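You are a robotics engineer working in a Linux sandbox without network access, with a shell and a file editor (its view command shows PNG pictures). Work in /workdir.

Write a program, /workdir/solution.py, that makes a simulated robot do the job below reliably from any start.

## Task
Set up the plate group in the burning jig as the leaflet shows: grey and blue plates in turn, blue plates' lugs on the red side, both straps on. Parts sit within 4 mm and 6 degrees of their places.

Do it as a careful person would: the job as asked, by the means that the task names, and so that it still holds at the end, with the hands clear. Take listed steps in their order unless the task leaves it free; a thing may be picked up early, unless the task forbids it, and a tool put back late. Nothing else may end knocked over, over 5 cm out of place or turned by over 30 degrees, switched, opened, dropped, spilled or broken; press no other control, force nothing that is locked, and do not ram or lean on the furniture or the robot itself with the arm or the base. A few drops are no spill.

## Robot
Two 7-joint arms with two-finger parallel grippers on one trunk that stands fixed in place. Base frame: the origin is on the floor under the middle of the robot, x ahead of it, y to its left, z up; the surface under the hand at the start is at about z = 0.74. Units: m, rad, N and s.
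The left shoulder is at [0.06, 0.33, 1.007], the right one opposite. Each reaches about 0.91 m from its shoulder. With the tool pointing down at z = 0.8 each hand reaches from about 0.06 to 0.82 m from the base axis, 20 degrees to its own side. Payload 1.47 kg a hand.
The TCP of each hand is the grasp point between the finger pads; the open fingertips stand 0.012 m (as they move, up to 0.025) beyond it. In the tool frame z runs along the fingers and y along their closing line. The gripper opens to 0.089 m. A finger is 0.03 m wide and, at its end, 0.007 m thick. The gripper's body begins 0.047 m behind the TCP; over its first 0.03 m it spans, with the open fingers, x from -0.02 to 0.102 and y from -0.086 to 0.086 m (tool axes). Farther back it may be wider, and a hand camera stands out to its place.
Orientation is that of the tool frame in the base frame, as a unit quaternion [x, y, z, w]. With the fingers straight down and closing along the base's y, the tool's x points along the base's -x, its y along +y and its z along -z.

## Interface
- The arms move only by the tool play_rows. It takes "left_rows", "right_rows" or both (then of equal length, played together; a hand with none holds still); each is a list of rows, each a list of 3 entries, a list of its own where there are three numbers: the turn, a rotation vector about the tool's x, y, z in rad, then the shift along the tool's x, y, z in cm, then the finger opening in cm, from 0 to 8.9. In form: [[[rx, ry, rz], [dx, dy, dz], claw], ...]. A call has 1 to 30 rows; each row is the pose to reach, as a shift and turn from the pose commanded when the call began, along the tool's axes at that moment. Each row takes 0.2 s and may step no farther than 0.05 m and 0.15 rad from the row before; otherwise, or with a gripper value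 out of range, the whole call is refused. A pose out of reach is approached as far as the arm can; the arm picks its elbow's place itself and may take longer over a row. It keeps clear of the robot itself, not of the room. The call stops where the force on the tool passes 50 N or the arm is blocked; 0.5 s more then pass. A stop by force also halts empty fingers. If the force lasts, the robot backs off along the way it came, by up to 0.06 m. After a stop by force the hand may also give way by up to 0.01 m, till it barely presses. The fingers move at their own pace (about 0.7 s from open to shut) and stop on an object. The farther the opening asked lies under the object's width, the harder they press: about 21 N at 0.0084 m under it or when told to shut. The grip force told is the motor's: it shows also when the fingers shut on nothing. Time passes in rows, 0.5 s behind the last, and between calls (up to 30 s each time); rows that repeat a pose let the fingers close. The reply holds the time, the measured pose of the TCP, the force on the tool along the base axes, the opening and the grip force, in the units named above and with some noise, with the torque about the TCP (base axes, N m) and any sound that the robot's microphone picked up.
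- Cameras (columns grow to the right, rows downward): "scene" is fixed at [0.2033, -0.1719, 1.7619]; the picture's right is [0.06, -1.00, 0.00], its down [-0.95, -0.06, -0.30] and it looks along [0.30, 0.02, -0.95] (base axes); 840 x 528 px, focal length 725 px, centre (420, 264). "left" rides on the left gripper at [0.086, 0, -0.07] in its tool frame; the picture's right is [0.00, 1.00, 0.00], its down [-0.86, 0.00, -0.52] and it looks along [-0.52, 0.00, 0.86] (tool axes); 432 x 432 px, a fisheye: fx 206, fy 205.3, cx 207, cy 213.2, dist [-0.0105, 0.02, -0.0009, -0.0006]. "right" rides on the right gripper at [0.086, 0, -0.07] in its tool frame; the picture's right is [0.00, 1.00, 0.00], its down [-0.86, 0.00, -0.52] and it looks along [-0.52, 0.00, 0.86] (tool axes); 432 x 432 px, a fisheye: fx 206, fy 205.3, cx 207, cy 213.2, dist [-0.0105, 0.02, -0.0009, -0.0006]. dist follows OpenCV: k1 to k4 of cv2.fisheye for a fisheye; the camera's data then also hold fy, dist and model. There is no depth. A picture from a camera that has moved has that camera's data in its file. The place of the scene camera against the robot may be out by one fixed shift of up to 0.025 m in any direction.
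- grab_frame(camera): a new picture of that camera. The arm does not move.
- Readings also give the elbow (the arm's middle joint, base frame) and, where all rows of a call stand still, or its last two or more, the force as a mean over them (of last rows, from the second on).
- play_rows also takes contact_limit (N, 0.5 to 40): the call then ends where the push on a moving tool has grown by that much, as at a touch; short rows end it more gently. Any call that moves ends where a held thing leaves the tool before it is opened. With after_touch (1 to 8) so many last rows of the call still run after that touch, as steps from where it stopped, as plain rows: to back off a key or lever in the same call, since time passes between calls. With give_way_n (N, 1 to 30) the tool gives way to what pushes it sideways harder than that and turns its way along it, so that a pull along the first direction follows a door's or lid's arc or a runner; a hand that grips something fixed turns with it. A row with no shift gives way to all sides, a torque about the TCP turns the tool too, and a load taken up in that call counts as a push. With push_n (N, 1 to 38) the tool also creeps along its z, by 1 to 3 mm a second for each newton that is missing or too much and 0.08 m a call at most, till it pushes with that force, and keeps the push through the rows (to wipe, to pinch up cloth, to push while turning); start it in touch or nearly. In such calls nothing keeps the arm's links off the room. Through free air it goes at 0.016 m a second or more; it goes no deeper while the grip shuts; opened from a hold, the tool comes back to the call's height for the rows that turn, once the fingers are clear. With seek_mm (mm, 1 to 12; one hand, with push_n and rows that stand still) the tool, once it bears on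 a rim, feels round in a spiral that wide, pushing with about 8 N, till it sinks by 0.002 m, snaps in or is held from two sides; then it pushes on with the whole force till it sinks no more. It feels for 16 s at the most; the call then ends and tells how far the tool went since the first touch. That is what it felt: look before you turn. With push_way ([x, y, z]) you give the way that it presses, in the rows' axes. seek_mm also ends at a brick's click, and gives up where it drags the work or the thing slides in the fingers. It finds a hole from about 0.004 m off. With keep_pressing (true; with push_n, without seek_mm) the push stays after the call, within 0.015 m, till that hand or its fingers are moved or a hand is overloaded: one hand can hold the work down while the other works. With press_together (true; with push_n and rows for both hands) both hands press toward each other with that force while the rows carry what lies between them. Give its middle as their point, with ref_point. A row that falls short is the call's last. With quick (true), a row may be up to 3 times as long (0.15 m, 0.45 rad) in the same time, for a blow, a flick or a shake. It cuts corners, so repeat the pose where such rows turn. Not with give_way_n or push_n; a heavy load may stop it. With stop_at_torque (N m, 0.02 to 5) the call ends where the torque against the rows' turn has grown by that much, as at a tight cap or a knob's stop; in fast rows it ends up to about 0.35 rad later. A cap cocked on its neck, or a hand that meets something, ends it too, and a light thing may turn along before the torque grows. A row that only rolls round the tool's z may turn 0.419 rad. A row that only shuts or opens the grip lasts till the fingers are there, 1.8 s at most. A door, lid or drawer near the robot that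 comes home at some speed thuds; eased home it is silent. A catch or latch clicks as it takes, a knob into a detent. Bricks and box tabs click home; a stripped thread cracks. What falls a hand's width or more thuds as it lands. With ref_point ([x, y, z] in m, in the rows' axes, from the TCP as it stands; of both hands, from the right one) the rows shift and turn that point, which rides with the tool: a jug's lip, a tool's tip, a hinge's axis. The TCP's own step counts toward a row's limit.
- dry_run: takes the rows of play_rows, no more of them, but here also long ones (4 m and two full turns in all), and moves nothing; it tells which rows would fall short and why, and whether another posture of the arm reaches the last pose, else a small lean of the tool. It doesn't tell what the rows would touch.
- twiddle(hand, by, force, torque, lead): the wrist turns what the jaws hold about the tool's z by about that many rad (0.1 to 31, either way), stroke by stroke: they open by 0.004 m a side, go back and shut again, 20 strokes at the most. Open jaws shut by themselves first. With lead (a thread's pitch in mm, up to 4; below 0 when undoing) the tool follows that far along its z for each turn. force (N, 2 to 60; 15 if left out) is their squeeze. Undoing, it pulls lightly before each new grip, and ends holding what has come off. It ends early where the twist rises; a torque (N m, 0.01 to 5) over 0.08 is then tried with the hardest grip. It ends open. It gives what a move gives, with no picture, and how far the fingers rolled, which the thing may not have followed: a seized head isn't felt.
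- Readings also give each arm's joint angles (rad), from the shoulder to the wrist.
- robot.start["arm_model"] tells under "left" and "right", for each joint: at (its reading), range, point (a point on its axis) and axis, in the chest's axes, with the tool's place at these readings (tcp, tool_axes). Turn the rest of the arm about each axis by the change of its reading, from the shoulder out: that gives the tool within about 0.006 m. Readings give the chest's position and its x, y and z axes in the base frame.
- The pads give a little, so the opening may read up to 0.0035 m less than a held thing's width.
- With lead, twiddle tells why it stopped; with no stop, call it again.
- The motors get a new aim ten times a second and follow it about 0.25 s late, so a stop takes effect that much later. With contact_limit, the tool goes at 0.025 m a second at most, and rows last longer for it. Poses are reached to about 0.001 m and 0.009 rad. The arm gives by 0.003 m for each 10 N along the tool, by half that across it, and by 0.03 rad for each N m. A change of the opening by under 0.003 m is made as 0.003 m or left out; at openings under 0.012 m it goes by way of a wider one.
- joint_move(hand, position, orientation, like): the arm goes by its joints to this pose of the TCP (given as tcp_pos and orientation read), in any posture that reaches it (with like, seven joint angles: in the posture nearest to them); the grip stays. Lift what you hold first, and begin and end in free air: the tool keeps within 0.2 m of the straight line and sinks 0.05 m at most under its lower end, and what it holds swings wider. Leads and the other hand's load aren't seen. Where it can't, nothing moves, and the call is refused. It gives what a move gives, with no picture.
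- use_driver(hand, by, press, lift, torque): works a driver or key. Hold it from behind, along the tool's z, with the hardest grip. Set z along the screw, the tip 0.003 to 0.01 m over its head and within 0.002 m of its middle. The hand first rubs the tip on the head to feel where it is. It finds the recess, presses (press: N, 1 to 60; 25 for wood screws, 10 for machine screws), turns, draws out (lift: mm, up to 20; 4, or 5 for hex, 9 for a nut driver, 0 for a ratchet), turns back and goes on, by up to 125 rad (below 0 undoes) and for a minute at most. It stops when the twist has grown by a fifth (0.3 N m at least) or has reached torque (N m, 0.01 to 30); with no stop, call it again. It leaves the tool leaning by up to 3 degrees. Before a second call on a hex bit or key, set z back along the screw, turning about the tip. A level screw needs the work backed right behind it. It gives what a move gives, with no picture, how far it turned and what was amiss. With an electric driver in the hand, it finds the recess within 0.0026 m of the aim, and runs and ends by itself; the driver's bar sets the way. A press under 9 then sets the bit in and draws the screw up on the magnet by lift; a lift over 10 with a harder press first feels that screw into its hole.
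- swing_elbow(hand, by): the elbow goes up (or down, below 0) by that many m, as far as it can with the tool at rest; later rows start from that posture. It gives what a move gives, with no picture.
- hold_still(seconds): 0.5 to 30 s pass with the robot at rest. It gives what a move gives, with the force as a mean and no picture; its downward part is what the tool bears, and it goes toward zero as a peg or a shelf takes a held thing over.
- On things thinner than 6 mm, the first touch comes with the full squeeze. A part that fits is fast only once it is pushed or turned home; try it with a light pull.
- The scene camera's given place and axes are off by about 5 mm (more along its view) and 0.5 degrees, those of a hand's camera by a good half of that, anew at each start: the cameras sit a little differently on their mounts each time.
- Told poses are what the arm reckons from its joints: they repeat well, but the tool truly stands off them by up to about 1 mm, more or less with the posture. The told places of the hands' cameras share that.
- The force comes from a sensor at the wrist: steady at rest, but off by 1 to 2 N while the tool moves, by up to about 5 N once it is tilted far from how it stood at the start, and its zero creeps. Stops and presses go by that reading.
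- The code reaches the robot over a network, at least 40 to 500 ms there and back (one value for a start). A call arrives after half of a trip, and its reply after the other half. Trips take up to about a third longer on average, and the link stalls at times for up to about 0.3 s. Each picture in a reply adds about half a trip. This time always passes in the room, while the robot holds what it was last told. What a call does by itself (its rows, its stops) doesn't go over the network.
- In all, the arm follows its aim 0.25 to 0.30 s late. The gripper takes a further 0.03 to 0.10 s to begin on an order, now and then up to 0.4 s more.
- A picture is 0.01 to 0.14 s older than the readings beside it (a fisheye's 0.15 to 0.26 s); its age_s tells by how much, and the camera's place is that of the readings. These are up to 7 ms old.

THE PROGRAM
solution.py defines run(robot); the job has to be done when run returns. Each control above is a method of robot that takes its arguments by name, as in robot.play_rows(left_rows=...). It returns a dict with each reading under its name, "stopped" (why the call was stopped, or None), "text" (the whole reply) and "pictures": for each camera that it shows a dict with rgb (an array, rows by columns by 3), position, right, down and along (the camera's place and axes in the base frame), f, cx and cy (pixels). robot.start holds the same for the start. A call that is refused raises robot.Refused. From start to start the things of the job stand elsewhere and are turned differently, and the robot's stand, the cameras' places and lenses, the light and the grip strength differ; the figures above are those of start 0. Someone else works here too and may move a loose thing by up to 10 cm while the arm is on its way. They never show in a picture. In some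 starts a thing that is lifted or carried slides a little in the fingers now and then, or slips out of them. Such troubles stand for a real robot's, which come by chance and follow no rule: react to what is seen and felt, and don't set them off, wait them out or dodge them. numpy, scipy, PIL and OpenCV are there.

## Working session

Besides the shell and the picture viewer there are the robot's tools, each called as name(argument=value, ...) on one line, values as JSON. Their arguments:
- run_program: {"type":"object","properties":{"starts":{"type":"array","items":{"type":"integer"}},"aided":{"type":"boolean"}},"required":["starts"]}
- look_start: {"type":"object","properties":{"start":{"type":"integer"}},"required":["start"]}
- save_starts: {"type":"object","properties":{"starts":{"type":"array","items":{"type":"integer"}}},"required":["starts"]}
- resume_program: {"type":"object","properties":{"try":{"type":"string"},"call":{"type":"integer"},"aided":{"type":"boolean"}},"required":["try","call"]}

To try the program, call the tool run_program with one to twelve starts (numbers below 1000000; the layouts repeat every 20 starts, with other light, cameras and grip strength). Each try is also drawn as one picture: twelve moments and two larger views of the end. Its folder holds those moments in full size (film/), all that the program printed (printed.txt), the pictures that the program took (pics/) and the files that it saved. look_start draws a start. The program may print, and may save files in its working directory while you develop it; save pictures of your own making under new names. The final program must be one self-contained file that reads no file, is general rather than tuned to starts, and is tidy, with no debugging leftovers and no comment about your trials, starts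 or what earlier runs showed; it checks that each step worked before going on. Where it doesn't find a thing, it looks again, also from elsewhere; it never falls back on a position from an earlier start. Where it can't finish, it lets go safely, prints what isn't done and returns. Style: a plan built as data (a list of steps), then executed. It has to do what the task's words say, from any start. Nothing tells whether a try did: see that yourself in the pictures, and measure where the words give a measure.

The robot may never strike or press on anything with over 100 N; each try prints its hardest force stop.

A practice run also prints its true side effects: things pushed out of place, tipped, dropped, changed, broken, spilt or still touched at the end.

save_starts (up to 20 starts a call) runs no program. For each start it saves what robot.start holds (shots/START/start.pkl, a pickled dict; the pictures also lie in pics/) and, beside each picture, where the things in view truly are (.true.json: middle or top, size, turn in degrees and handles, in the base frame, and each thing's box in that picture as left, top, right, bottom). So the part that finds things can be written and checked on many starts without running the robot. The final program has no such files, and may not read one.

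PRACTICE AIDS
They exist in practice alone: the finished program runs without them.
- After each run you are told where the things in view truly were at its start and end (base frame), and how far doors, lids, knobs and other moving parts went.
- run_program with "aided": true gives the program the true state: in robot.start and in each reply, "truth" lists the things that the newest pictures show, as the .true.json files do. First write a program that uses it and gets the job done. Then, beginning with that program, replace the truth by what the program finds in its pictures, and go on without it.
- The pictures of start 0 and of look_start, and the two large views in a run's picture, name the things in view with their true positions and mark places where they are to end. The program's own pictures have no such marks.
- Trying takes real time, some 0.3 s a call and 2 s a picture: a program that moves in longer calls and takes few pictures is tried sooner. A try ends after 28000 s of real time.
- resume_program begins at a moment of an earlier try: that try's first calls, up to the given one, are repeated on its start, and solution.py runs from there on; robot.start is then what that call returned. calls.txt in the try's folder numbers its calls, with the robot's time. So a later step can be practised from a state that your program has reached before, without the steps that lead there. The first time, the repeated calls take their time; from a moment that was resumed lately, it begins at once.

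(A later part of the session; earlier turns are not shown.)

run_program(starts=[0,3,7], aided=true)

```text
start 0: the program ran to its end; ended at 713 s after 423 calls; force stops 0; side effects: none; picture: runs/009_start0/film.png
truly, at the start (base frame, m): pasted negative plate middle [0.503, 0.115, 0.816], turned 0.0 degrees; pasted negative plate middle [0.503, 0.083, 0.816], turned 0.0 degrees; pasted negative plate middle [0.503, 0.043, 0.816], turned 0.0 degrees; pasted negative plate middle [0.503, 0.007, 0.816], turned 0.0 degrees; pasted negative plate middle [0.503, -0.025, 0.816], turned 0.0 degrees; black-tipped post strap middle [0.715, 0.068, 0.759], turned -30.0 degrees; enveloped positive plate middle [0.503, -0.298, 0.816], turned 0.0 degrees; enveloped positive plate middle [0.503, -0.33, 0.816], turned 0.0 degrees; enveloped positive plate middle [0.503, -0.37, 0.816], turned 0.0 degrees; enveloped positive plate middle [0.503, -0.406, 0.816], turned 0.0 degrees; red-tipped post strap middle [0.666, -0.55, 0.759], turned 125.0 degrees; leaflet middle [0.762, -0.234, 0.873], turned -91.0 degrees
truly, at the end (base frame, m): pasted negative plate middle [0.529, -0.196, 0.818], turned 0.0 degrees; pasted negative plate middle [0.529, -0.178, 0.818], turned 0.0 degrees; pasted negative plate middle [0.528, -0.16, 0.818], turned 0.0 degrees; pasted negative plate middle [0.529, -0.143, 0.818], turned 0.0 degrees; pasted negative plate middle [0.529, -0.124, 0.818], turned 0.0 degrees; black-tipped post strap middle [0.495, -0.15, 0.897], turned -91.0 degrees; enveloped positive plate middle [0.527, -0.133, 0.818], turned 180.0 degrees; enveloped positive plate middle [0.528, -0.151, 0.818], turned 180.0 degrees; enveloped positive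 plate middle [0.527, -0.169, 0.818], turned 180.0 degrees; enveloped positive plate middle [0.527, -0.187, 0.818], turned 180.0 degrees; red-tipped post strap middle [0.666, -0.55, 0.759], turned 125.0 degrees; leaflet middle [0.762, -0.234, 0.873], turned -91.0 degrees

start 3: the program ran to its end; ended at 605 s after 338 calls; force stops 0; side effects: none; picture: runs/009_start3/film.png
truly, at the start (base frame, m): pasted negative plate middle [0.503, 0.115, 0.816], turned 0.0 degrees; pasted negative plate middle [0.503, 0.083, 0.816], turned 0.0 degrees; pasted negative plate middle [0.503, 0.043, 0.816], turned 0.0 degrees; pasted negative plate middle [0.503, 0.007, 0.816], turned 0.0 degrees; pasted negative plate middle [0.503, -0.025, 0.816], turned 0.0 degrees; black-tipped post strap middle [0.542, 0.227, 0.759], turned 109.0 degrees; enveloped positive plate middle [0.503, -0.298, 0.816], turned 0.0 degrees; enveloped positive plate middle [0.503, -0.33, 0.816], turned 0.0 degrees; enveloped positive plate middle [0.503, -0.37, 0.816], turned 0.0 degrees; enveloped positive plate middle [0.503, -0.406, 0.816], turned 0.0 degrees; red-tipped post strap middle [0.652, -0.428, 0.759], turned -157.0 degrees
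truly, at the end (base frame, m): pasted negative plate middle [0.529, -0.196, 0.818], turned 0.0 degrees; pasted negative plate middle [0.529, -0.178, 0.818], turned 0.0 degrees; pasted negative plate middle [0.528, -0.16, 0.818], turned 0.0 degrees; pasted negative plate middle [0.529, -0.142, 0.818], turned 0.0 degrees; pasted negative plate middle [0.528, -0.124, 0.818], turned 0.0 degrees; black-tipped post strap middle [0.563, -0.16, 0.897], turned 89.0 degrees; enveloped positive plate middle [0.528, -0.133, 0.818], turned 180.0 degrees; enveloped positive plate middle [0.527, -0.151, 0.818], turned 180.0 degrees; enveloped positive plate middle [0.527, -0.169, 0.818], turned 180.0 degrees; enveloped positive plate middle [0.527, -0.187, 0.818], turned 180.0 degrees; red-tipped post strap middle [0.494, -0.16, 0.897], turned -91.0 degrees; burnt insert middle [0.5, 0.5, 0.76], turned -90.0 degrees; insert middle [0.494, 0.655, 0.78], turned -90.0 degrees; insert middle [0.556, 0.655, 0.78], turned 90.0 degrees; insert middle [0.494, 0.73, 0.78], turned -90.0 degrees

start 7: the program ran to its end; ended at 896 s after 521 calls; force stops 0; side effects: none; picture: runs/009_start7/film.png
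truly, at the start (base frame, m): pasted negative plate middle [0.503, 0.115, 0.816], turned 0.0 degrees; pasted negative plate middle [0.503, 0.083, 0.816], turned 0.0 degrees; pasted negative plate middle [0.503, 0.043, 0.816], turned 0.0 degrees; pasted negative plate middle [0.503, 0.007, 0.816], turned 0.0 degrees; pasted negative plate middle [0.503, -0.025, 0.816], turned 0.0 degrees; black-tipped post strap middle [0.324, 0.09, 0.759], turned -115.0 degrees; enveloped positive plate middle [0.503, -0.298, 0.816], turned 0.0 degrees; enveloped positive plate middle [0.503, -0.33, 0.816], turned 0.0 degrees; enveloped positive plate middle [0.503, -0.37, 0.816], turned 0.0 degrees; enveloped positive plate middle [0.503, -0.406, 0.816], turned 0.0 degrees; red-tipped post strap middle [0.521, -0.473, 0.759], turned 165.0 degrees
truly, at the end (base frame, m): pasted negative plate middle [0.528, -0.196, 0.818], turned 0.0 degrees; pasted negative plate middle [0.528, -0.178, 0.818], turned 0.0 degrees; pasted negative plate middle [0.527, -0.16, 0.818], turned 0.0 degrees; pasted negative plate middle [0.528, -0.142, 0.818], turned 0.0 degrees; pasted negative plate middle [0.529, -0.124, 0.818], turned 0.0 degrees; black-tipped post strap middle [0.318, -0.161, 0.759], turned -88.0 degrees; enveloped positive plate middle [0.527, -0.134, 0.818], turned 180.0 degrees; enveloped positive plate middle [0.527, -0.151, 0.818], turned 180.0 degrees; enveloped positive plate middle [0.527, -0.169, 0.818], turned 180.0 degrees; enveloped positive plate middle [0.528, -0.187, 0.818], turned 180.0 degrees; red-tipped post strap middle [0.521, -0.473, 0.759], turned 165.0 degrees; burnt insert middle [0.5, 0.5, 0.76], turned -90.0 degrees; insert middle [0.494, 0.655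, 0.78], turned -90.0 degrees; insert middle [0.556, 0.655, 0.78], turned 90.0 degrees; insert middle [0.494, 0.73, 0.78], turned -90.0 degrees
```

```bash
cd /workdir && f=runs/009_start3/log.txt; head -62 $f | cut -c1-175; echo ...; tail -42 $f | cut -c1-185; grep -h "trying\|Stopped\|STOP\|HEARD" runs/009_start*/log.txt | cut -c1-150; grep -h "find the .* strap" -A1 runs/009_start[07]/log.txt | cut -c1-150
```

```text
[0|0|v0] STEP clear the view
[5|3|v0] STEP find the jig
[16|12|v3]    fit jig [528.0, -159.9, 738.8, 0.0, 0.0, -0.2] [0.93 0.92] 3
[16|12|v3] STEP find the leaflet
[16|12|v3]    fit leaflet [669.1, -95.0, 739.5, -0.0, -54.0, -13.4] [0.61 0.92] 3
[16|12|v3] STEP measure the jig
[42|30|v9]    jig [528.1, -160.3, 739.9, 0.0, 0.0, 0.2] [-0.57  2.39  0.29  5.73 -0.02 -2.11] [0.94 0.94]
[42|30|v9] STEP find the blue plates
[42|30|v9]    fit blue plate rack [502.7, -351.3, 740.6, 0.0, 0.0, -0.4] [0.7  0.94] 3
[54|39|v12]    fit blue plate rack [503.0, -350.1, 740.6, 0.0, 0.0, 0.2] [0.85 0.97] 3
[54|39|v12]    fit blue plate [502.7, -403.3, 748.6, 2.2, 0.0, -0.0] [0.78 0.95] 3
[54|39|v12]    fit blue plate [502.8, -367.5, 748.6, 2.1, -0.0, 0.3] [0.83 0.98] 3
[54|39|v12]    fit blue plate [502.6, -331.7, 748.6, -1.6, 0.0, 0.1] [0.84 0.96] 3
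[54|39|v12]    fit blue plate [502.6, -295.5, 748.6, 2.1, 0.0, 0.0] [0.8  0.97] 3
[54|39|v12]    fit blue plate [502.7, -403.3, 748.6, 2.2, 0.0, -0.0] [0.78 0.95] 3
[54|39|v12]    fit blue plate [502.7, -367.5, 748.6, 2.1, -0.0, 0.2] [0.83 0.98] 3
[54|39|v12]    fit blue plate [502.7, -331.7, 748.6, -1.6, 0.0, 0.1] [0.83 0.97] 3
[54|39|v12]    fit blue plate [502.6, -295.5, 748.6, 2.1, 0.0, 0.0] [0.8  0.97] 3
[54|39|v12] STEP find the grey plates
[54|39|v12]    fit grey plate rack [502.4, 43.6, 739.6, 0.0, 0.0, 0.6] [0.8  0.98] 6
[70|48|v15]    fit grey plate rack [502.7, 44.7, 739.6, 0.0, 0.0, 0.2] [0.84 0.99] 3
[70|48|v15]    fit grey plate [502.5, -26.7, 747.6, -1.6, 0.0, 0.1] [0.86 0.96] 3
[70|48|v15]    fit grey plate [502.7, 9.5, 747.6, 2.1, -0.0, 0.3] [0.86 0.92] 3
[70|48|v15]    fit grey plate [502.7, 45.3, 747.6, 1.9, 0.0, 0.1] [0.81 0.92] 3
[70|48|v15]    fit grey plate [502.5, 79.6, 747.6, -2.5, -0.0, 0.1] [0.86 0.9 ] 3
[70|48|v15]    fit grey plate [502.3, 117.1, 747.6, 1.8, -0.0, 0.4] [0.84 0.86] 3
[70|48|v15]    fit grey plate [502.5, -26.8, 747.6, -1.6, 0.0, 0.1] [0.87 0.96] 3
[70|48|v15]    fit grey plate [502.6, 9.5, 747.6, 2.1, 0.0, 0.1] [0.85 0.94] 3
[70|48|v15]    fit grey plate [502.8, 45.1, 747.6, 1.9, 0.0, -0.1] [0.82 0.92] 3
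[70|48|v15]    fit grey plate [502.5, 79.6, 747.6, -2.5, -0.0, 0.1] [0.86 0.9 ] 3
[70|48|v15]    fit grey plate [502.3, 117.1, 747.6, 1.8, -0.0, 0.4] [0.84 0.86] 3
[70|48|v15] STEP find the red strap
[70|48|v15]    fit red strap [652.4, -427.6, 741.1, 0.0, 0.0, 23.6] [0.9  0.91] 9
[70|48|v15] STEP find the black strap
[70|48|v15]    fit black strap [541.5, 227.5, 741.1, 0.0, 0.0, 109.1] [0.88 0.94] 9
[70|48|v15] STEP put a grey plate in slot 1
[86|51|v16]    fit grey plate [503.3, -27.6, 747.5, -2.0, -0.3, -0.2] [0.76 0.94] 1
[86|51|v16]    take right hold [35.0, 0.0, 139.7, 180.0, 0.0, -90.0] ('TRUE d', [0.0, 0.2, 0.6], 'yaw', 0.0, 'tilt', 2)
[90|53|v16]    gap 0.0221
[97|57|v17]    fit grey plate [318.5, -137.9, 795.1, 0.5, -0.3, 1.2] [0.82 0.94] 1
[97|57|v17]    in hand [1.3, 1.8, 0.3, 0.5, -0.5, 1.0] ('TRUE d', [-0.2, -1.4, -0.1], 'yaw', 0.0, 'tilt', 0)
[101|60|v18]    fit grey plate [528.9, -140.1, 842.5, -0.4, -0.2, 0.2] [0.88 0.94] 1
[101|60|v18]    in hand [0.2, -0.1, -0.5, -0.3, -0.1, 0.0] ('TRUE d', [0.3, -1.4, 0.5], 'yaw', -1.0, 'tilt', 1)
[101|60|v18]    jig moved [ 0.06 -0.02]
[110|63|v18]    short -0.3 [-1.3 -0.2  3.1]
[113|66|v19]    fit grey plate [528.4, -122.7, 750.6, 0.9, -0.6, -0.2] [0.73 0.87] 1
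[113|66|v19]    seated [0.4, 1.6, 0.7, 0.9, -0.6, -0.3] ('TRUE d', [-0.0, 0.3, 0.1], 'yaw', 0.0, 'tilt', 0)
[113|66|v19] STEP put a blue plate in slot 2
[120|69|v20]    fit blue plate [505.2, -294.3, 748.6, 2.7, -0.7, 0.2] [0.67 0.99] 1
[120|69|v20]    take right hold [35.0, 0.0, 140.7, 180.0, 0.0, 90.0] ('TRUE d', [-1.4, -0.6, -0.5], 'yaw', 0.0, 'tilt', 2)
[125|71|v20]    gap 0.0221
[135|75|v21]    fit blue plate [316.8, -145.8, 792.4, -1.4, -0.1, -179.2] [0.82 0.96] 1
[135|75|v21]    in hand [-0.0, -3.1, -2.2, -0.9, 0.2, 0.2] ('TRUE d', [-0.0, -1.6, 0.6], 'yaw', -179.0, 'tilt', 1)
[139|78|v22]    fit blue plate [528.0, -150.7, 841.5, 1.1, -0.0, -179.7] [0.78 0.99] 1
[139|78|v22]    in hand [0.2, 1.3, -0.8, 0.9, -0.1, 0.1] ('TRUE d', [-1.0, -1.7, 1.5], 'yaw', 180.0, 'tilt', 1)
[139|78|v22]    jig moved [-0.14  0.1 ]
[148|81|v22]    short -1.6 [-0.8  3.1  1.3]
[152|84|v23]    fit blue plate [527.2, -129.8, 749.7, -1.1, -0.4, -179.6] [0.79 0.96] 1
[152|84|v23]    seated [0.8, -3.6, -0.2, -1.1, -0.4, 0.2] ('TRUE d', [-0.0, 0.3, 0.1], 'yaw', 180.0, 'tilt', 0)
[152|84|v23] STEP put a grey plate in slot 3
[155|87|v24]    fit grey plate [503.0, 9.9, 747.5, 2.2, -0.2, 0.1] [0.81 0.94] 1
[155|87|v24]    take right hold [35.0, -4.0, 139.7, 180.0, 0.0, -90.0] ('TRUE d', [0.3, -0.3, 0.6], 'yaw', 0.0, 'tilt', 2)
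...
[477|257|v64]    jig moved [0.13 0.01]
[482|259|v64]    short 3.1 [-0.2  0.6 -2. ]
[485|263|v65]    fit black strap [563.6, -160.3, 907.1, -1.0, 0.6, 89.2] [0.68 0.99] 1
[485|263|v65]    in hand [-0.3, 0.1, -0.7, -1.2, 0.4, -0.9] ('TRUE d', [-0.2, 0.2, -2.1], 'yaw', 89.0, 'tilt', 0)
[485|263|v65]    jig moved [ 0.25 -0.07]
[490|265|v65]    short 2.3 [-0.3  0.3 -1.9]
[493|269|v66]    fit black strap [563.5, -160.3, 907.8, -0.6, -0.2, 89.6] [0.71 0.99] 1
[493|269|v66]    in hand [-0.1, -0.2, -0.0, -0.5, -0.1, -0.6] ('TRUE d', [-0.3, 0.3, -1.8], 'yaw', 89.0, 'tilt', 1)
[493|269|v66]    jig moved [ 0.08 -0.07]
[498|271|v66]    short 2.5 [-0.2  0.4 -2.2]
[501|275|v67]    fit black strap [564.0, -160.3, 908.4, 0.0, 0.0, 90.2] [0.76 0.99] 1
[501|275|v67]    in hand [0.0, -0.1, -0.1, -0.0, 0.1, -0.3] ('TRUE d', [0.0, 0.3, -2.4], 'yaw', 90.0, 'tilt', 1)
[501|275|v67]    jig moved [ 0.26 -0.01]
[506|277|v67]    short 2.3 [-0.1  0.3 -2.3]
[509|281|v68]    fit black strap [562.4, -159.8, 907.7, 3.6, 0.4, 90.6] [0.7  0.99] 1
[509|281|v68]    in hand [0.0, 0.3, 0.1, 3.2, 0.6, 0.4] ('TRUE d', [-0.6, -0.3, -2.7], 'yaw', 90.0, 'tilt', 1)
[509|281|v68]    jig moved [ 0.03 -0.06]
[514|283|v68]    short 2.8 [-0.3  0.3 -2. ]
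[517|287|v69]    fit black strap [562.6, -160.7, 907.7, 0.8, -0.9, 89.9] [0.73 0.99] 1
[517|287|v69]    in hand [-0.2, 0.6, 0.1, 0.8, -0.9, -0.4] ('TRUE d', [-0.9, 0.0, -1.7], 'yaw', 90.0, 'tilt', 1)
[517|287|v69]    jig moved [ 0.18 -0.02]
[522|289|v69]    short 2.4 [-0.3  0.5 -2.2]
[524|290|v69] the black strap does not go into its place; trying again
[549|304|v72]    seek black strap [318.2, -162.1, 741.6, -2.1, 0.5, 104.9] [0.88 0.99] ('TRUE d', [0.6, 0.1, -1.6], 'yaw', 105.0, 'tilt', 0)
[563|313|v75]    examine black strap [317.2, -162.1, 741.5, 2.3, 0.3, 104.6] [0.84 0.99] 3 ('TRUE d', [0.1, -0.2, -1.4], 'yaw', 105.0, 'tilt', 0)
[571|316|v76]    fit black strap [317.5, -162.0, 741.5, 3.0, -0.0, 104.9] [0.81 0.98] 1
[571|316|v76]    take right hold [0.0, -0.0, 37.8, 180.0, 0.0, -90.0] ('TRUE d', [-0.5, -0.2, -1.5], 'yaw', 105.0, 'tilt', 0)
[576|318|v76]    gap 0.0152
[580|322|v77]    fit black strap [317.5, -175.8, 794.3, -2.0, 0.2, 90.3] [0.78 0.97] 1
[580|322|v77]    in hand [0.1, -0.1, 0.2, -2.0, 0.3, 0.4] ('TRUE d', [-0.9, -0.3, -2.3], 'yaw', 90.0, 'tilt', 3)
[584|325|v78]    fit black strap [563.1, -159.5, 907.3, -0.9, 0.3, 90.4] [0.78 0.96] 1
[584|325|v78]    in hand [0.1, 0.2, -0.2, -1.0, 0.2, 0.1] ('TRUE d', [-0.8, -0.6, -2.3], 'yaw', 89.0, 'tilt', 1)
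[584|325|v78]    jig moved [ 0.24 -0.04]
[590|327|v78]    short 2.5 [-0.2  0.4 -1.9]
[592|331|v79]    fit black strap [562.7, -160.4, 907.4, -0.2, 1.4, 90.0] [0.76 0.96] 1
[592|331|v79]    in hand [-0.2, 0.1, -0.2, 0.1, 1.1, -0.2] ('TRUE d', [-0.6, -0.1, -2.4], 'yaw', 89.0, 'tilt', 1)
[592|331|v79]    jig moved [0.06 0.01]
[598|333|v79]    short 1.9 [-0.4  0.5 -1.6]
[600|336|v80]    fit black strap [563.4, -160.3, 879.9, -0.5, -0.3, -90.8] [0.8  0.93] 1
[600|336|v80]    seated [-0.0, -0.3, 2.0, -0.5, -0.3, 179.0] ('TRUE d', [-0.1, 0.2, 0.1], 'yaw', 89.0, 'tilt', 0)
[600|336|v80] STEP take the hand away
[605|338|v80] real 778 cpu 54
[89|54|v16] the fingers missed the grey plate; trying again
[439|249|v61] the right hand has no clear way; trying again
[556|320|v73] the red strap does not go into its place; trying again
[694|411|v96] neither hand can get at the black strap; trying again
[699|413|v96] neither hand can get at the black strap; trying again
[702|415|v96] neither hand can get at the black strap; trying again
[705|417|v96] neither hand can get at the black strap; trying again
[707|419|v96] neither hand can get at the black strap; trying again
[710|421|v96] neither hand can get at the black strap; trying again
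[713|423|v96] Stopped: the black strap could not be put in its place. Not done: put the black strap on the grey plates' lugs; take the hand away
[524|290|v69] the black strap does not go into its place; trying again
[291|161|v40] the fingers missed the grey plate; trying again
[428|241|v61] the fingers missed the grey plate; trying again
[607|352|v94] the red strap cannot be made out in the fingers; trying again
[665|385|v102] the red strap cannot be made out in the fingers; trying again
[713|417|v110] the red strap cannot be made out in the fingers; trying again
[771|450|v118] the red strap cannot be made out in the fingers; trying again
[828|483|v126] the red strap cannot be made out in the fingers; trying again
[886|516|v134] the red strap cannot be made out in the fingers; trying again
[896|521|v134] Stopped: the red strap could not be put in its place. Not done: put the red strap on the blue plates' lugs; put the black strap on the 
[67|49|v15] STEP find the red strap
[67|49|v15]    fit red strap [707.6, 72.6, 740.7, 0.0, 0.0, 150.1] [0.77 0.89] 9
[67|49|v15] STEP find the black strap
[67|49|v15]    fit black strap [715.7, 68.2, 740.4, 0.0, 0.0, 150.1] [0.91 0.92] 9
--
[68|48|v15] STEP find the red strap
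[68|48|v15]    fit red strap [319.7, 81.1, 741.1, 0.0, 0.0, 65.0] [0.72 0.93] 9
[68|48|v15] STEP find the black strap
[68|48|v15]    fit black strap [323.2, 89.2, 740.8, 0.0, 0.0, 64.9] [0.87 0.94] 9
```

```bash
cd /workdir && wc -l src/*.py dev/*.py && cat src/10_geometry.py src/20_shapes.py
```

```text
   145 src/10_geometry.py
   153 src/20_shapes.py
   265 src/30_vision.py
   163 src/40_arm.py
   100 src/50_parts.py
   383 src/60_job.py
    12 dev/build.py
    43 dev/cam.py
    44 dev/dbg.py
    10 dev/ed.py
    13 dev/ev.py
    76 dev/exp1.py
    24 dev/exp2.py
    40 dev/harness.py
    35 dev/lib0.py
    39 dev/lib1.py
  1212 dev/sol.py
    45 dev/vis0.py
  2802 total
"""Set up a battery plate group in the burning jig.

Every thing on the bench is a model made of boxes. The hand cameras find the models' poses by
colour and edges, and the same boxes serve to plan grips and paths. Each part goes through one
loop: look for it, take it, measure it in the hand, set it in, look again.
"""
import itertools
from dataclasses import dataclass
from functools import lru_cache

import cv2
import numpy as np
from numpy.linalg import inv, norm
from scipy.spatial.transform import Rotation

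MM = 1e-3
DEG = np.pi / 180
TABLE = 0.74
BENCH = np.array([[0.22, -0.72], [0.85, 0.45]])  # the stretch of table that is searched
X, Y, Z = np.eye(3)


class Trouble(Exception):
    """An action did not have the result that it was meant to have."""


# ---------------------------------------------------------------- poses and boxes

def twist(vectors):
    """The 4 x 4 poses for vectors of shift (3) and rotation (3)."""
    vectors = np.asarray(vectors, float)
    flat = vectors.reshape(-1, 6)
    poses = np.tile(np.eye(4), (len(flat), 1, 1))
    poses[:, :3, 3] = flat[:, :3]
    poses[:, :3, :3] = Rotation.from_rotvec(flat[:, 3:]).as_matrix()
    return poses.reshape(vectors.shape[:-1] + (4, 4))


def untwist(pose):
    return np.r_[pose[:3, 3], Rotation.from_matrix(pose[:3, :3]).as_rotvec()]


def shift(x=0.0, y=0.0, z=0.0):
    pose = np.eye(4)
    pose[:3, 3] = x, y, z
    return pose


def turn(axis, angle):
    return twist(np.r_[0, 0, 0, np.multiply(axis, angle)])


def about(pivot, motion):
    """The motion, taken along and about the axes of the pivot's pose."""
    return pivot @ motion @ inv(pivot)


def placed(pose, x=None, y=None, z=None):
    """The pose with the given coordinates of its position replaced."""
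    result = pose.copy()
    result[:3, 3] = [old if new is None else new for old, new in zip(pose[:3, 3], (x, y, z))]
    return result


def apply(pose, points):
    return np.asarray(points) @ pose[:3, :3].T + pose[:3, 3]


def unit(vectors):
    return vectors / np.maximum(norm(vectors, axis=-1, keepdims=True), 1e-12)


def wrap(angle):
    return (angle + np.pi) % (2 * np.pi) - np.pi


def heading(vector):
    return np.arctan2(vector[..., 1], vector[..., 0])


def spread(x=0, y=0, z=0, rx=0, ry=0, rz=0):
    """How far a pose may be out, given in mm and degrees along the thing's own axes."""
    return np.r_[np.multiply([x, y, z], MM), np.multiply([rx, ry, rz], DEG)]


def ray_entry(eye, ways, boxes):
    """For each ray and box, the multiple of the ray's way at which it enters; inf for a miss."""
    near, far = -np.inf, np.inf
    for axis in range(3):
        scale = 1 / np.where(np.abs(ways[:, axis]) < 1e-9, 1e-9, ways[:, axis])[:, None]
        low, high = (scale * (boxes[:, side, axis] - eye[axis]) for side in (0, 1))
        near = np.maximum(near, np.minimum(low, high))
        far = np.minimum(far, np.maximum(low, high))
    return np.where((near < far) & (near > 0), near, np.inf)


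def box_gaps(poses, moving, fixed):
    """For each pose of the moving boxes, a lower bound of their distance from the fixed ones."""
    rotations = poses[:, :3, :3]
    own = rotations.transpose(0, 2, 1)
    crossed = np.cross(own[:, :, None], np.eye(3)).reshape(-1, 9, 3)
    crossed[norm(crossed, axis=2) < 1e-3] = X
    axes = np.concatenate([np.broadcast_to(np.eye(3), own.shape), own, unit(crossed)], 1)
    axes = axes.transpose(0, 2, 1)
    middles = (moving.mean(1) @ own + poses[:, None, :3, 3]) @ axes
    apart = np.abs(middles[:, :, None] - (fixed.mean(1) @ axes)[:, None])
    apart -= (np.ptp(moving, axis=1) / 2 @ np.abs(own @ axes))[:, :, None]
    apart -= (np.ptp(fixed, axis=1) / 2 @ np.abs(axes))[:, None]
    return apart.max(3).min((1, 2))


def corners(boxes):
    picks = np.array(list(itertools.product((0, 1), repeat=3)))
    return boxes[:, picks, np.arange(3)].reshape(-1, 3)


def lowest(poses, boxes):
    """The height of the boxes' lowest corner over the table."""
    return (poses[..., 2, :3] @ corners(boxes).T).min(-1) + poses[..., 2, 3] - TABLE


def clearance(poses, boxes, bodies):
    """For each pose of the boxes, their distance from the nearest of the bodies, up to 5 cm."""
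    gaps = np.full(len(poses), 0.05)
    for body in bodies:
        local = inv(body.pose) @ poses
        near = box_gaps(local, hull(boxes), hull(body.shape.boxes)) < gaps
        if near.any():
            gaps[near] = np.minimum(gaps[near], box_gaps(local[near], boxes, body.shape.boxes))
    return gaps


def hull(boxes):
    return np.array([[boxes[:, 0].min(0), boxes[:, 1].max(0)]])


def boxes_mm(rows):
    """Boxes as (low corner, high corner) from rows of x0, x1, y0, y1, z0, z1 in mm."""
    return np.sort(np.array(rows, float).reshape(-1, 3, 2), 2).transpose(0, 2, 1) * MM


def grown(boxes, by):
    return boxes + np.array([[-by], [by]])


# ---------------------------------------------------------------- the things

# What a surface may look like beside the table: ranges of ln(R/G), ln(B/G) and ln(brightness),
# each less the table's own value.
LOOKS = {
    "paste": ((-0.26, -0.04), (-0.10, 0.24), (-2.4, -0.10)),
    "blue": ((-0.35, 0.02), (0.24, 1.50), (-1.8, 0.60)),
    "brown": ((-0.10, 0.40), (-0.50, 0.20), (-2.5, 0.40)),
    "lead": ((-0.35, -0.06), (0.10, 0.45), (-1.8, 0.70)),
    "black": ((-0.35, 0.00), (0.00, 0.45), (-4.0, -0.50)),
    "red": ((0.45, 4.00), (-0.40, 0.90), (-2.4, 0.60)),
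    "brass": ((-0.10, 0.30), (-2.00, -0.08), (-3.0, 0.80)),
    "cream": ((-0.26, -0.04), (-0.10, 0.28), (-0.85, 0.90)),
}
MATERIALS = list(LOOKS) + ["any"]
ANY = MATERIALS.index("any")


class Shape:
    """Boxes (material, x0, x1, y0, y1, z0, z1 in mm) with samples on their faces and edges.

    Boxes of "any" material only hide things and stand in the way. The first box is the broad
    one: samples round it count against a pose if they show its own colour.
    """

    def __init__(self, parts, step):
        self.materials = np.array([MATERIALS.index(part[0]) for part in parts])
        self.boxes = boxes_mm([part[1:] for part in parts])
        self.middle = self.boxes[0].mean(0)
        shown = [(box, material) for box, material in zip(self.boxes, self.materials) if material != ANY]
        spots = [spot for box, material in shown for spot in self._face_samples(box, material, 3 * step)]
        spots += self._border_samples(*shown[0], step)
        edges = [edge for box, material in shown for edge in self._edge_samples(box, material, step)]
        self.spots, self.spot_normals, self.spot_materials, weights = map(np.array, zip(*spots))
        self.spot_weights = weights / weights[weights > 0].sum()
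        self.edges, self.edge_ways, *self.edge_normals = map(np.array, zip(*edges))

    def _material_at(self, point):
        inside = ((point > self.boxes[:, 0]) & (point < self.boxes[:, 1])).all(1)
        return self.materials[inside.argmax()] if inside.any() else None

    @staticmethod
    def _along(box, axis, step):
        length = box[1, axis] - box[0, axis]
        count = max(1, round(length / step))
        return [np.eye(3)[axis] * length * ((i + 0.5) / count - 0.5) for i in range(count)]

    def _face_samples(self, box, material, step):
        size = box[1] - box[0]
        for axis, sign in itertools.product(range(3), (-1, 1)):
            normal = sign * np.eye(3)[axis]
            grid = [a + b for a in self._along(box, axis - 1, step) for b in self._along(box, axis - 2, step)]
            for offset in grid:
                point = box.mean(0) + normal * size / 2 + offset
                if self._material_at(point + 0.1 * MM * normal) is None:
                    yield point, normal, material, size[axis - 1] * size[axis - 2] / len(grid)

    def _border_samples(self, box, material, step):
        size = box[1] - box[0]
        thin = size.argmin()
        rim = [(box.mean(0) + sign * np.eye(3)[out] * size / 2 + offset, sign * np.eye(3)[out])
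               for out, along in ((thin - 1, thin - 2), (thin - 2, thin - 1))
               for sign in (-1, 1) for offset in self._along(box, along, 4 * step)]
        weight = size[thin - 1] * size[thin - 2] / len(rim)
        for (point, out), normal in itertools.product(rim, (np.eye(3)[thin], -np.eye(3)[thin])):
            yield point + out * (size[thin] + step) / 2, normal, material, -weight
            yield point - out * step / 2 + normal * size / 2, normal, material, weight

    def _edge_samples(self, box, material, step):
        for axis, sign_a, sign_b in itertools.product(range(3), (-1, 1), (-1, 1)):
            a, b = sign_a * np.eye(3)[axis - 1], sign_b * np.eye(3)[axis - 2]
            if box[1, axis] - box[0, axis] < 6 * MM:
                continue
            for offset in self._along(box, axis, step):
                point = box.mean(0) + (a + b) * (box[1] - box[0]) / 2 + offset
                *sides, across = (self._material_at(point + 0.1 * MM * way) for way in (a - b, b - a, a + b))
                flush = across is None and material in sides
                if None in sides and not flush and ANY not in (*sides, across):
                    yield point, np.eye(3)[axis], a, b


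@dataclass(eq=False)
class Body:
    name: str
    shape: Shape
    pose: np.ndarray = None

    @property
    def middle(self):
        return apply(self.pose, self.shape.middle)


def mirrored(material, x0, x1, y0, y1, z0, z1, x_signs=(-1, 1), y_signs=(1,)):
    return [(material, a * x0, a * x1, b * y0, b * y1, z0, z1) for a in x_signs for b in y_signs]


def plate_shape(face):
    """Origin in the middle of the lower edge, x toward the lug, z up."""
    return Shape(face + [("lead", 24, 46, -2.5, 2.5, 111.5, 128), ("lead", 30, 40, -1.5, 1.5, 128, 136)], 7 * MM)


def row_of(count, pitch):
    return (np.arange(count) - (count - 1) / 2) * pitch


def rack_parts(count):
    """Origin on the table under the middle, x along the slots."""
    end = row_of(count, 36)[-1] + 20
    parts = [("cream", -61.5, 61.5, -end, end, 0, 8)]
    for y in row_of(count, 36):
        parts += [("cream", -56.5, 56.5, y + side * 4, y + side * 8, 8, 31.5) for side in (-1, 1)]
        parts += mirrored("cream", 52, 56.5, y - 4, y + 4, 8, 31.5)
    return parts


def strap_shape(slots, tip):
    """Origin under the middle of the bar, x along the bar, z along the post."""
    end = 9 * slots + 1.5
    return Shape([("lead", -end, end, -12.5, 12.5, 0, 8),
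                  ("lead", -5.5, 5.5, -5.5, 5.5, 8, 34), (tip, -5.5, 5.5, -5.5, 5.5, 34, 38),
                  *[("brown", x - 3.5, x + 3.5, -7, 7, -0.01, 8.01) for x in row_of(slots, 18)]], 4 * MM)


# The jig's origin is on the table under its middle; x runs from the red wall to the black one.
JIG = Shape([("lead", -88, 88, -75, 75, 0, 10),
             ("red", -62, -53.7, -50, 50, 10, 81.5), ("black", 53.7, 62, -50, 50, 10, 81.5),
             *mirrored("brass", 39, 51, 39.7, 49.5, 10, 79.6, y_signs=(-1, 1)),
             *mirrored("any", 39, 51, -39.5, 39.5, 10, 79.6), *mirrored("any", 51.2, 53.7, -50, 50, 10, 79.6)], 8 * MM)
GREY_PLATE = plate_shape([("paste", -50, 50, -2.5, 2.5, 0, 111.5)])
BLUE_PLATE = plate_shape([("blue", -50, 50, -2.5, 2.5, 0, 107), ("brown", -48, 48, -2, 2, 107, 111.5)])
BLACK_STRAP = strap_shape(5, "black")
RED_STRAP = strap_shape(4, "red")
# The leaflet is a sloping board; its origin is the middle of the lower edge, and x runs up the slope.
LEAFLET = Shape([("cream", 0, 327, -210, 210, -2, 2),
                 *[("any", 0.73 * depth, 327 - 1.37 * depth, -205, 205, -depth, -3) for depth in (30, 70, 110)]], 20 * MM)
LEAFLET_SLOPE = 54 * DEG


def fingertip(opening):
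    """How far the fingertips stand beyond the TCP."""
    return np.interp(opening, [0, 0.025, 0.05, 0.07, 0.089], [0.0245, 0.025, 0.023, 0.019, 0.012])


def hand_boxes(opening):
    """The hand in its tool frame: two pads, the rest of the fingers, body, wrist and camera."""
    half, tip = opening / 2 / MM, fingertip(opening) / MM
    fingers = [(-15, 15, half, half + 7, tip - 45, tip), (-10, 10, half, half + 13, tip - 45, tip - 7),
               (-18, 18, half, 54 + 0.72 * half, -50, tip - 36)]
    rows = [(x0, x1, side * y0, side * y1, z0, z1) for x0, x1, y0, y1, z0, z1 in fingers for side in (-1, 1)]
    return boxes_mm(rows + [(-36, 36, -55, 55, -150, -47), (-62, -35, -30, 30, -125, -68),
                            (-48, 48, -48, 48, -300, -150), (30, 115, -25, 25, -110, -50)])
```

```bash
cd /workdir && cat src/30_vision.py
```

```text
# ---------------------------------------------------------------- seeing

BLURS = (0.8, 1.8, 4.0)


@dataclass(frozen=True)
class Lens:
    """A fisheye lens as OpenCV models it."""
    size: tuple
    focal: tuple
    centre: tuple
    dist: tuple

    def _stretch(self, angle):
        square = angle * angle
        k = self.dist
        return 1 + square * (k[0] + square * (k[1] + square * (k[2] + square * k[3])))

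    def pixels(self, points):
        radius = np.maximum(np.hypot(points[..., 0], points[..., 1]), 1e-9)
        angle = np.arctan2(radius, points[..., 2])
        scale = angle * self._stretch(np.minimum(angle, 1.4)) / radius
        return np.stack([self.centre[i] + self.focal[i] * scale * points[..., i] for i in (0, 1)], -1)

    @lru_cache(maxsize=None)
    def rays(self):
        """The unit ray of each pixel, row by row."""
        rows, columns = np.indices(self.size).reshape(2, -1)
        plane = (np.stack([columns, rows], 1) - self.centre) / self.focal
        angle = bent = norm(plane, axis=1, keepdims=True)
        for _ in range(8):
            angle = bent / self._stretch(angle)
        return np.hstack([unit(plane) * np.sin(angle), np.cos(angle)])


def camera_pose(picture):
    axes = np.array([picture["right"], picture["down"], picture["along"]]).T
    return twist(np.r_[picture["position"], Rotation.from_matrix(axes).as_rotvec()])


class View:
    """One picture of a hand camera, with the pose and the opening that the hand had."""

    def __init__(self, picture, tool, mount, opening):
        self.rgb = np.ascontiguousarray(picture["rgb"], np.float32)
        self.lens = Lens(self.rgb.shape[:2], (picture["f"], picture["fy"]),
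                         (picture["cx"] - 0.5, picture["cy"] - 0.5), tuple(picture["dist"]))
        self.tool, self.mount = tool, mount
        self.usable = self._usable_pixels(opening)
        self.edge_fields = [self._edge_field(blur) for blur in BLURS]
        self.known, self.depth, self.colours, self.alike = [], None, None, None

    @property
    def camera(self):
        return self.tool @ self.mount

    def _usable_pixels(self, opening):
        rays = self.lens.rays()
        own = grown(hand_boxes(opening)[:7], 1.5 * MM)
        free = np.isinf(ray_entry(self.mount[:3, 3], rays @ self.mount[:3, :3].T, own).min(1))
        free = (free & (rays[:, 2] > np.cos(62 * DEG))).reshape(self.lens.size)
        free[:3], free[-3:], free[:, :3], free[:, -3:] = False, False, False, False
        return free.ravel()

    def _edge_field(self, blur):
        """At each pixel the edge's normal at twice its angle, of length 0 (none) to 1 (clear)."""
        image = cv2.GaussianBlur(np.sqrt(self.rgb + 10), (0, 0), blur)
        gx, gy = (cv2.Sobel(image, cv2.CV_32F, *order, scale=blur / 8) for order in ((1, 0), (0, 1)))
        xx, xy, yy = (gx * gx).sum(2), (gx * gy).sum(2), (gy * gy).sum(2)
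        return np.stack([xx - yy, 2 * xy]).reshape(2, -1) / (xx + yy + 0.06).ravel()

    def expect(self, known):
        """Note what the known bodies hide, and which colours they do not account for."""
        camera = self.camera
        rays = self.lens.rays() @ camera[:3, :3].T
        depth = np.where(self.usable, np.inf, 0)
        material = np.full(len(rays), ANY)
        for body in known:
            box = hull(body.shape.boxes)[0]
            way = apply(body.pose, box.mean(0)) - camera[:3, 3]
            tangent = way @ way - norm(box[1] - box[0]) ** 2 / 4
            near = np.flatnonzero(self.usable & (rays @ way > (np.sqrt(tangent) if tangent > 0 else -1)))
            entry = ray_entry(apply(inv(body.pose), camera[:3, 3]), rays[near] @ body.pose[:3, :3], body.shape.boxes)
            front = entry.min(1) < depth[near]
            depth[near[front]] = entry[front].min(1)
            material[near[front]] = body.shape.materials[entry[front].argmin(1)]
        ground = camera[:3, 3] + rays * ((TABLE - camera[2, 3]) / np.minimum(rays[:, 2:], -1e-6))
        bare = np.isinf(depth) & (ground[:, :2] > BENCH[0]).all(1) & (ground[:, :2] < BENCH[1]).all(1)
        tints = self.tints()
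        tints -= commonest(tints[bare if bare.sum() > 2000 else self.usable])
        colours = np.array([likeness(tints, ranges) for ranges in LOOKS.values()] + [np.where(np.isinf(depth), -1, 0)])
        unexplained = np.maximum(-colours[material, np.arange(len(rays))], 0)
        self.alike = colours > -0.5
        self.colours = np.minimum(colours, unexplained).astype(np.float32)
        self.known, self.depth = list(known), depth.astype(np.float32)
        return self

    def tints(self):
        red, green, blue = cv2.GaussianBlur(self.rgb, (0, 0), 1.0).reshape(-1, 3).T + 3
        return np.log(np.stack([red / green, blue / green, red + green + blue], 1))

    def index(self, pixels):
        rows, columns = self.lens.size
        return (np.clip(pixels[..., 1] + 0.5, 0, rows - 1).astype(np.int32) * columns
                + np.clip(pixels[..., 0] + 0.5, 0, columns - 1).astype(np.int32))

    def shows(self, shape, pose, points):
        """Which of the shape's points are hidden neither by itself nor by anything known."""
        places = apply(pose, points)
        seen = self.usable[self.index(self.lens.pixels(apply(inv(self.camera), places)))]
        for frame, boxes in [(pose, shape.boxes)] + [(body.pose, body.shape.boxes) for body in self.known]:
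            eye = apply(inv(frame), self.camera[:3, 3])
            seen &= ray_entry(eye, apply(inv(frame), places) - eye, grown(boxes, -0.2 * MM)).min(1) > 1
        return seen

    def nearest_edges(self, pixels, normals, reach):
        """Offsets along the normals to the likeliest edge within reach, and its contrast."""
        steps = np.arange(-reach - 1.5, reach + 1.51, 0.5)
        lines = pixels[:, None] + steps[:, None] * normals[:, None]
        beside = (normals[:, ::-1] * (1, -1))[:, None]
        profile = sum(cv2.remap(self.rgb, (lines + k * beside).astype(np.float32), None, cv2.INTER_CUBIC)
                      for k in (-1.2, 0, 1.2)) / 3
        slope = norm(profile[:, 3:] - profile[:, :-3], axis=2)
        before, here, after = slope[:, :-2], slope[:, 1:-1], slope[:, 2:]
        steps = steps[1:-4] + 0.75
        peaks = here * ((here >= before) & (here >= after))
        best = np.arange(len(pixels)), (np.sqrt(peaks) * np.exp(-(steps / reach) ** 2)).argmax(1)
        bend = np.minimum(before[best] - 2 * here[best] + after[best], -1e-6)
        return steps[best[1]] + np.clip(0.25 * (before[best] - after[best]) / bend, -0.5, 0.5), peaks[best]


def commonest(tints):
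    """The tint that most of the pixels share."""
    tints = tints[::7]
    middle = np.median(tints, 0)
    for _ in range(4):
        distance = norm((tints - middle) * (1, 1, 0.15), axis=1)
        middle = np.median(tints[distance <= np.median(distance)], 0)
    return middle


def likeness(tints, ranges):
    """From 1 for tints well inside the ranges to -1 for those well outside."""
    result = np.ones(len(tints), np.float32)
    for values, (low, high), softness in zip(tints.T, ranges, (0.04, 0.06, 0.2)):
        result = np.minimum(result, np.minimum(values - low, high - values) / softness)
    return np.maximum(result, -1)


def match(shape, poses, views, level):
    """For each pose, how well the shape's colours and its edges agree with the views."""
    if len(poses) > 500:
        return np.hstack([match(shape, part, views, level) for part in np.array_split(poses, len(poses) // 250)])
    colour, outline = np.zeros((2, len(poses)))
    for view in views:
        local = (inv(view.camera) @ poses).astype(np.float32)
        axes, origin = local[:, :3, :3].transpose(0, 2, 1), local[:, None, :3, 3]
        eye = -(axes @ local[:, :3, 3:])[..., 0]

        def project(points):
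            points = points.astype(np.float32) @ axes + origin
            return view.lens.pixels(points), np.sqrt(np.einsum("...i,...i", points, points))

        def height_over(points, normals):
            return eye @ normals.T - (points * normals).sum(1)

        pixels, distance = project(shape.spots)
        index = view.index(pixels)
        facing = np.maximum(height_over(shape.spots, shape.spot_normals) / distance, 0)
        facing *= distance < view.depth[index] + 2 * MM
        colour += (view.colours[shape.spot_materials, index] * facing) @ shape.spot_weights
        if level is not None:
            pixels, distance = project(shape.edges)
            index = view.index(pixels)
            dx, dy = np.moveaxis(project(shape.edges + MM * shape.edge_ways)[0] - pixels, -1, 0)
            cos, sin = (field[index] for field in view.edge_fields[level])
            along = (cos * (dy * dy - dx * dx) - sin * 2 * dx * dy) / (dx * dx + dy * dy + 1e-6)
            facing = np.maximum(*(height_over(shape.edges, normals) for normals in shape.edge_normals)) > 0
            facing &= distance < view.depth[index] + 2 * MM
            outline += ((np.maximum(along, 0) ** 2 - 0.2) * facing).mean(1)
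    return np.array([colour, outline]) / len(views)


def search(shape, poses, views, leeway, levels=(2, 2, 1, 1, 0, 0), keep=12, pivot=None):
    """Climb from the best of the poses by ever smaller random steps; the results, best first."""
    random = np.random.default_rng(0)
    pivot = shift(*shape.middle) if pivot is None else pivot
    for level, count in ((None, 100 * keep), (levels[0], keep)):
        if len(poses) > count:
            poses = poses[np.argsort(-match(shape, poses, views, level).sum(0))[:count]]
    tries = 10 * np.count_nonzero(leeway)
    for level, size in zip(levels, np.geomspace(1, 0.12, len(levels))):
        steps = random.normal(size=(len(poses), tries, 6)) * leeway * size
        steps *= random.random(steps.shape) < 0.7
        steps[:, 0] = 0
        trials = poses[:, None] @ about(pivot, twist(steps))
        scores = match(shape, trials.reshape(-1, 4, 4), views, level).sum(0).reshape(-1, tries)
        poses = trials[np.arange(len(poses)), scores.argmax(1)]
    return poses[np.argsort(-scores.max(1))]


def sight_edges(shape, pose, view, reach):
    """The shape's visible edge points, their normals in the picture and the edges found there."""
    seen = view.shows(shape, pose, shape.edges)
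    points, local = shape.edges[seen], inv(view.camera) @ pose
    pixels = view.lens.pixels(apply(local, points))
    normals = unit(view.lens.pixels(apply(local, points + MM * shape.edge_ways[seen])) - pixels)[:, ::-1] * (1, -1)
    offsets, contrast = view.nearest_edges(pixels, normals, reach) if seen.any() else np.zeros((2, 0))
    return points, normals, offsets, contrast


def refine(shape, pose, views, leeway, reaches=(3, 2, 1.5, 1.5), pivot=None, mount_leeway=spread()):
    """Fit the pose to the edges by robust least squares; with mount_leeway, the views' mount too."""
    pivot = shift(*shape.middle) if pivot is None else pivot
    scale = np.r_[leeway, mount_leeway]
    basis = np.diag(scale)[scale > 0]
    state, mount = np.zeros(len(basis)), views[0].mount

    def unpack(values):
        change = values @ basis
        return pose @ about(pivot, twist(change[:6])), mount @ twist(change[6:])

    for reach in reaches:
        variants = [unpack(values) for values in [state, *(state + 0.01 * np.eye(len(state)))]]
        system, target = np.eye(len(state)), -state
        for view in views:
            points, normals, offsets, contrast = sight_edges(shape, variants[0][0], view, reach)
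            moved = np.array([(view.lens.pixels(apply(inv(view.tool @ m) @ p, points)) * normals).sum(1)
                              for p, m in variants])
            slopes = (moved[1:] - moved[0]) / 0.01
            weights = np.clip((contrast - 6) / 15, 0, 1) / (1 + (3 * offsets / reach) ** 2)
            system += (slopes * weights) @ slopes.T
            target += (slopes * weights) @ offsets
        state += np.linalg.solve(system, target)
        for view in views:
            view.mount = unpack(state)[1]
    return unpack(state)[0]


def support(shape, pose, views):
    """The shares of the shape's visible edges and of its visible faces that the views bear out."""
    edges, faces, weights = [], [], []
    for view in views:
        _, _, offsets, contrast = sight_edges(shape, pose, view, 1.5)
        edges.append((np.abs(offsets) < 1.0) & (contrast > 9))
        facing = (unit(apply(inv(pose), view.camera[:3, 3]) - shape.spots) * shape.spot_normals).sum(1)
        index = view.index(view.lens.pixels(apply(inv(view.camera) @ pose, shape.spots)))
        faces.append(view.alike[shape.spot_materials, index])
        weights.append(np.maximum(facing, 0) * np.maximum(shape.spot_weights, 0) * view.shows(shape, pose, shape.spots))
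    edges, faces, weights = map(np.concatenate, (edges, faces, weights))
    return edges.sum() / (len(edges) + 4), faces @ weights / (weights.sum() + 0.002)


def calibrate(shape, pose, views):
    """Fit the camera's mount to views of an upright thing from several sides; the thing's pose."""
    seen = [search(shape, np.tile(pose, (6, 1, 1)), [view], spread(4, 4, 3, 0, 0, 1))[0] for view in views]
    slopes = np.vstack([np.hstack([np.eye(3), -view.tool[:3, :3]]) for view in views] + [10 * np.eye(6)[2]])
    places = np.r_[np.ravel([found[:3, 3] for found in seen]), 10 * TABLE]
    solution = np.linalg.lstsq(slopes, places, rcond=None)[0]
    for view in views:
        view.mount = shift(*solution[3:]) @ view.mount
    return refine(shape, placed(seen[0], *solution[:2], TABLE), views, spread(3, 3, 0.15, 0, 0, 2),
                  reaches=(3, 2, 2, 1.5, 1.5), mount_leeway=spread(3, 3, 3, 0.3, 0.3, 0.3))
```

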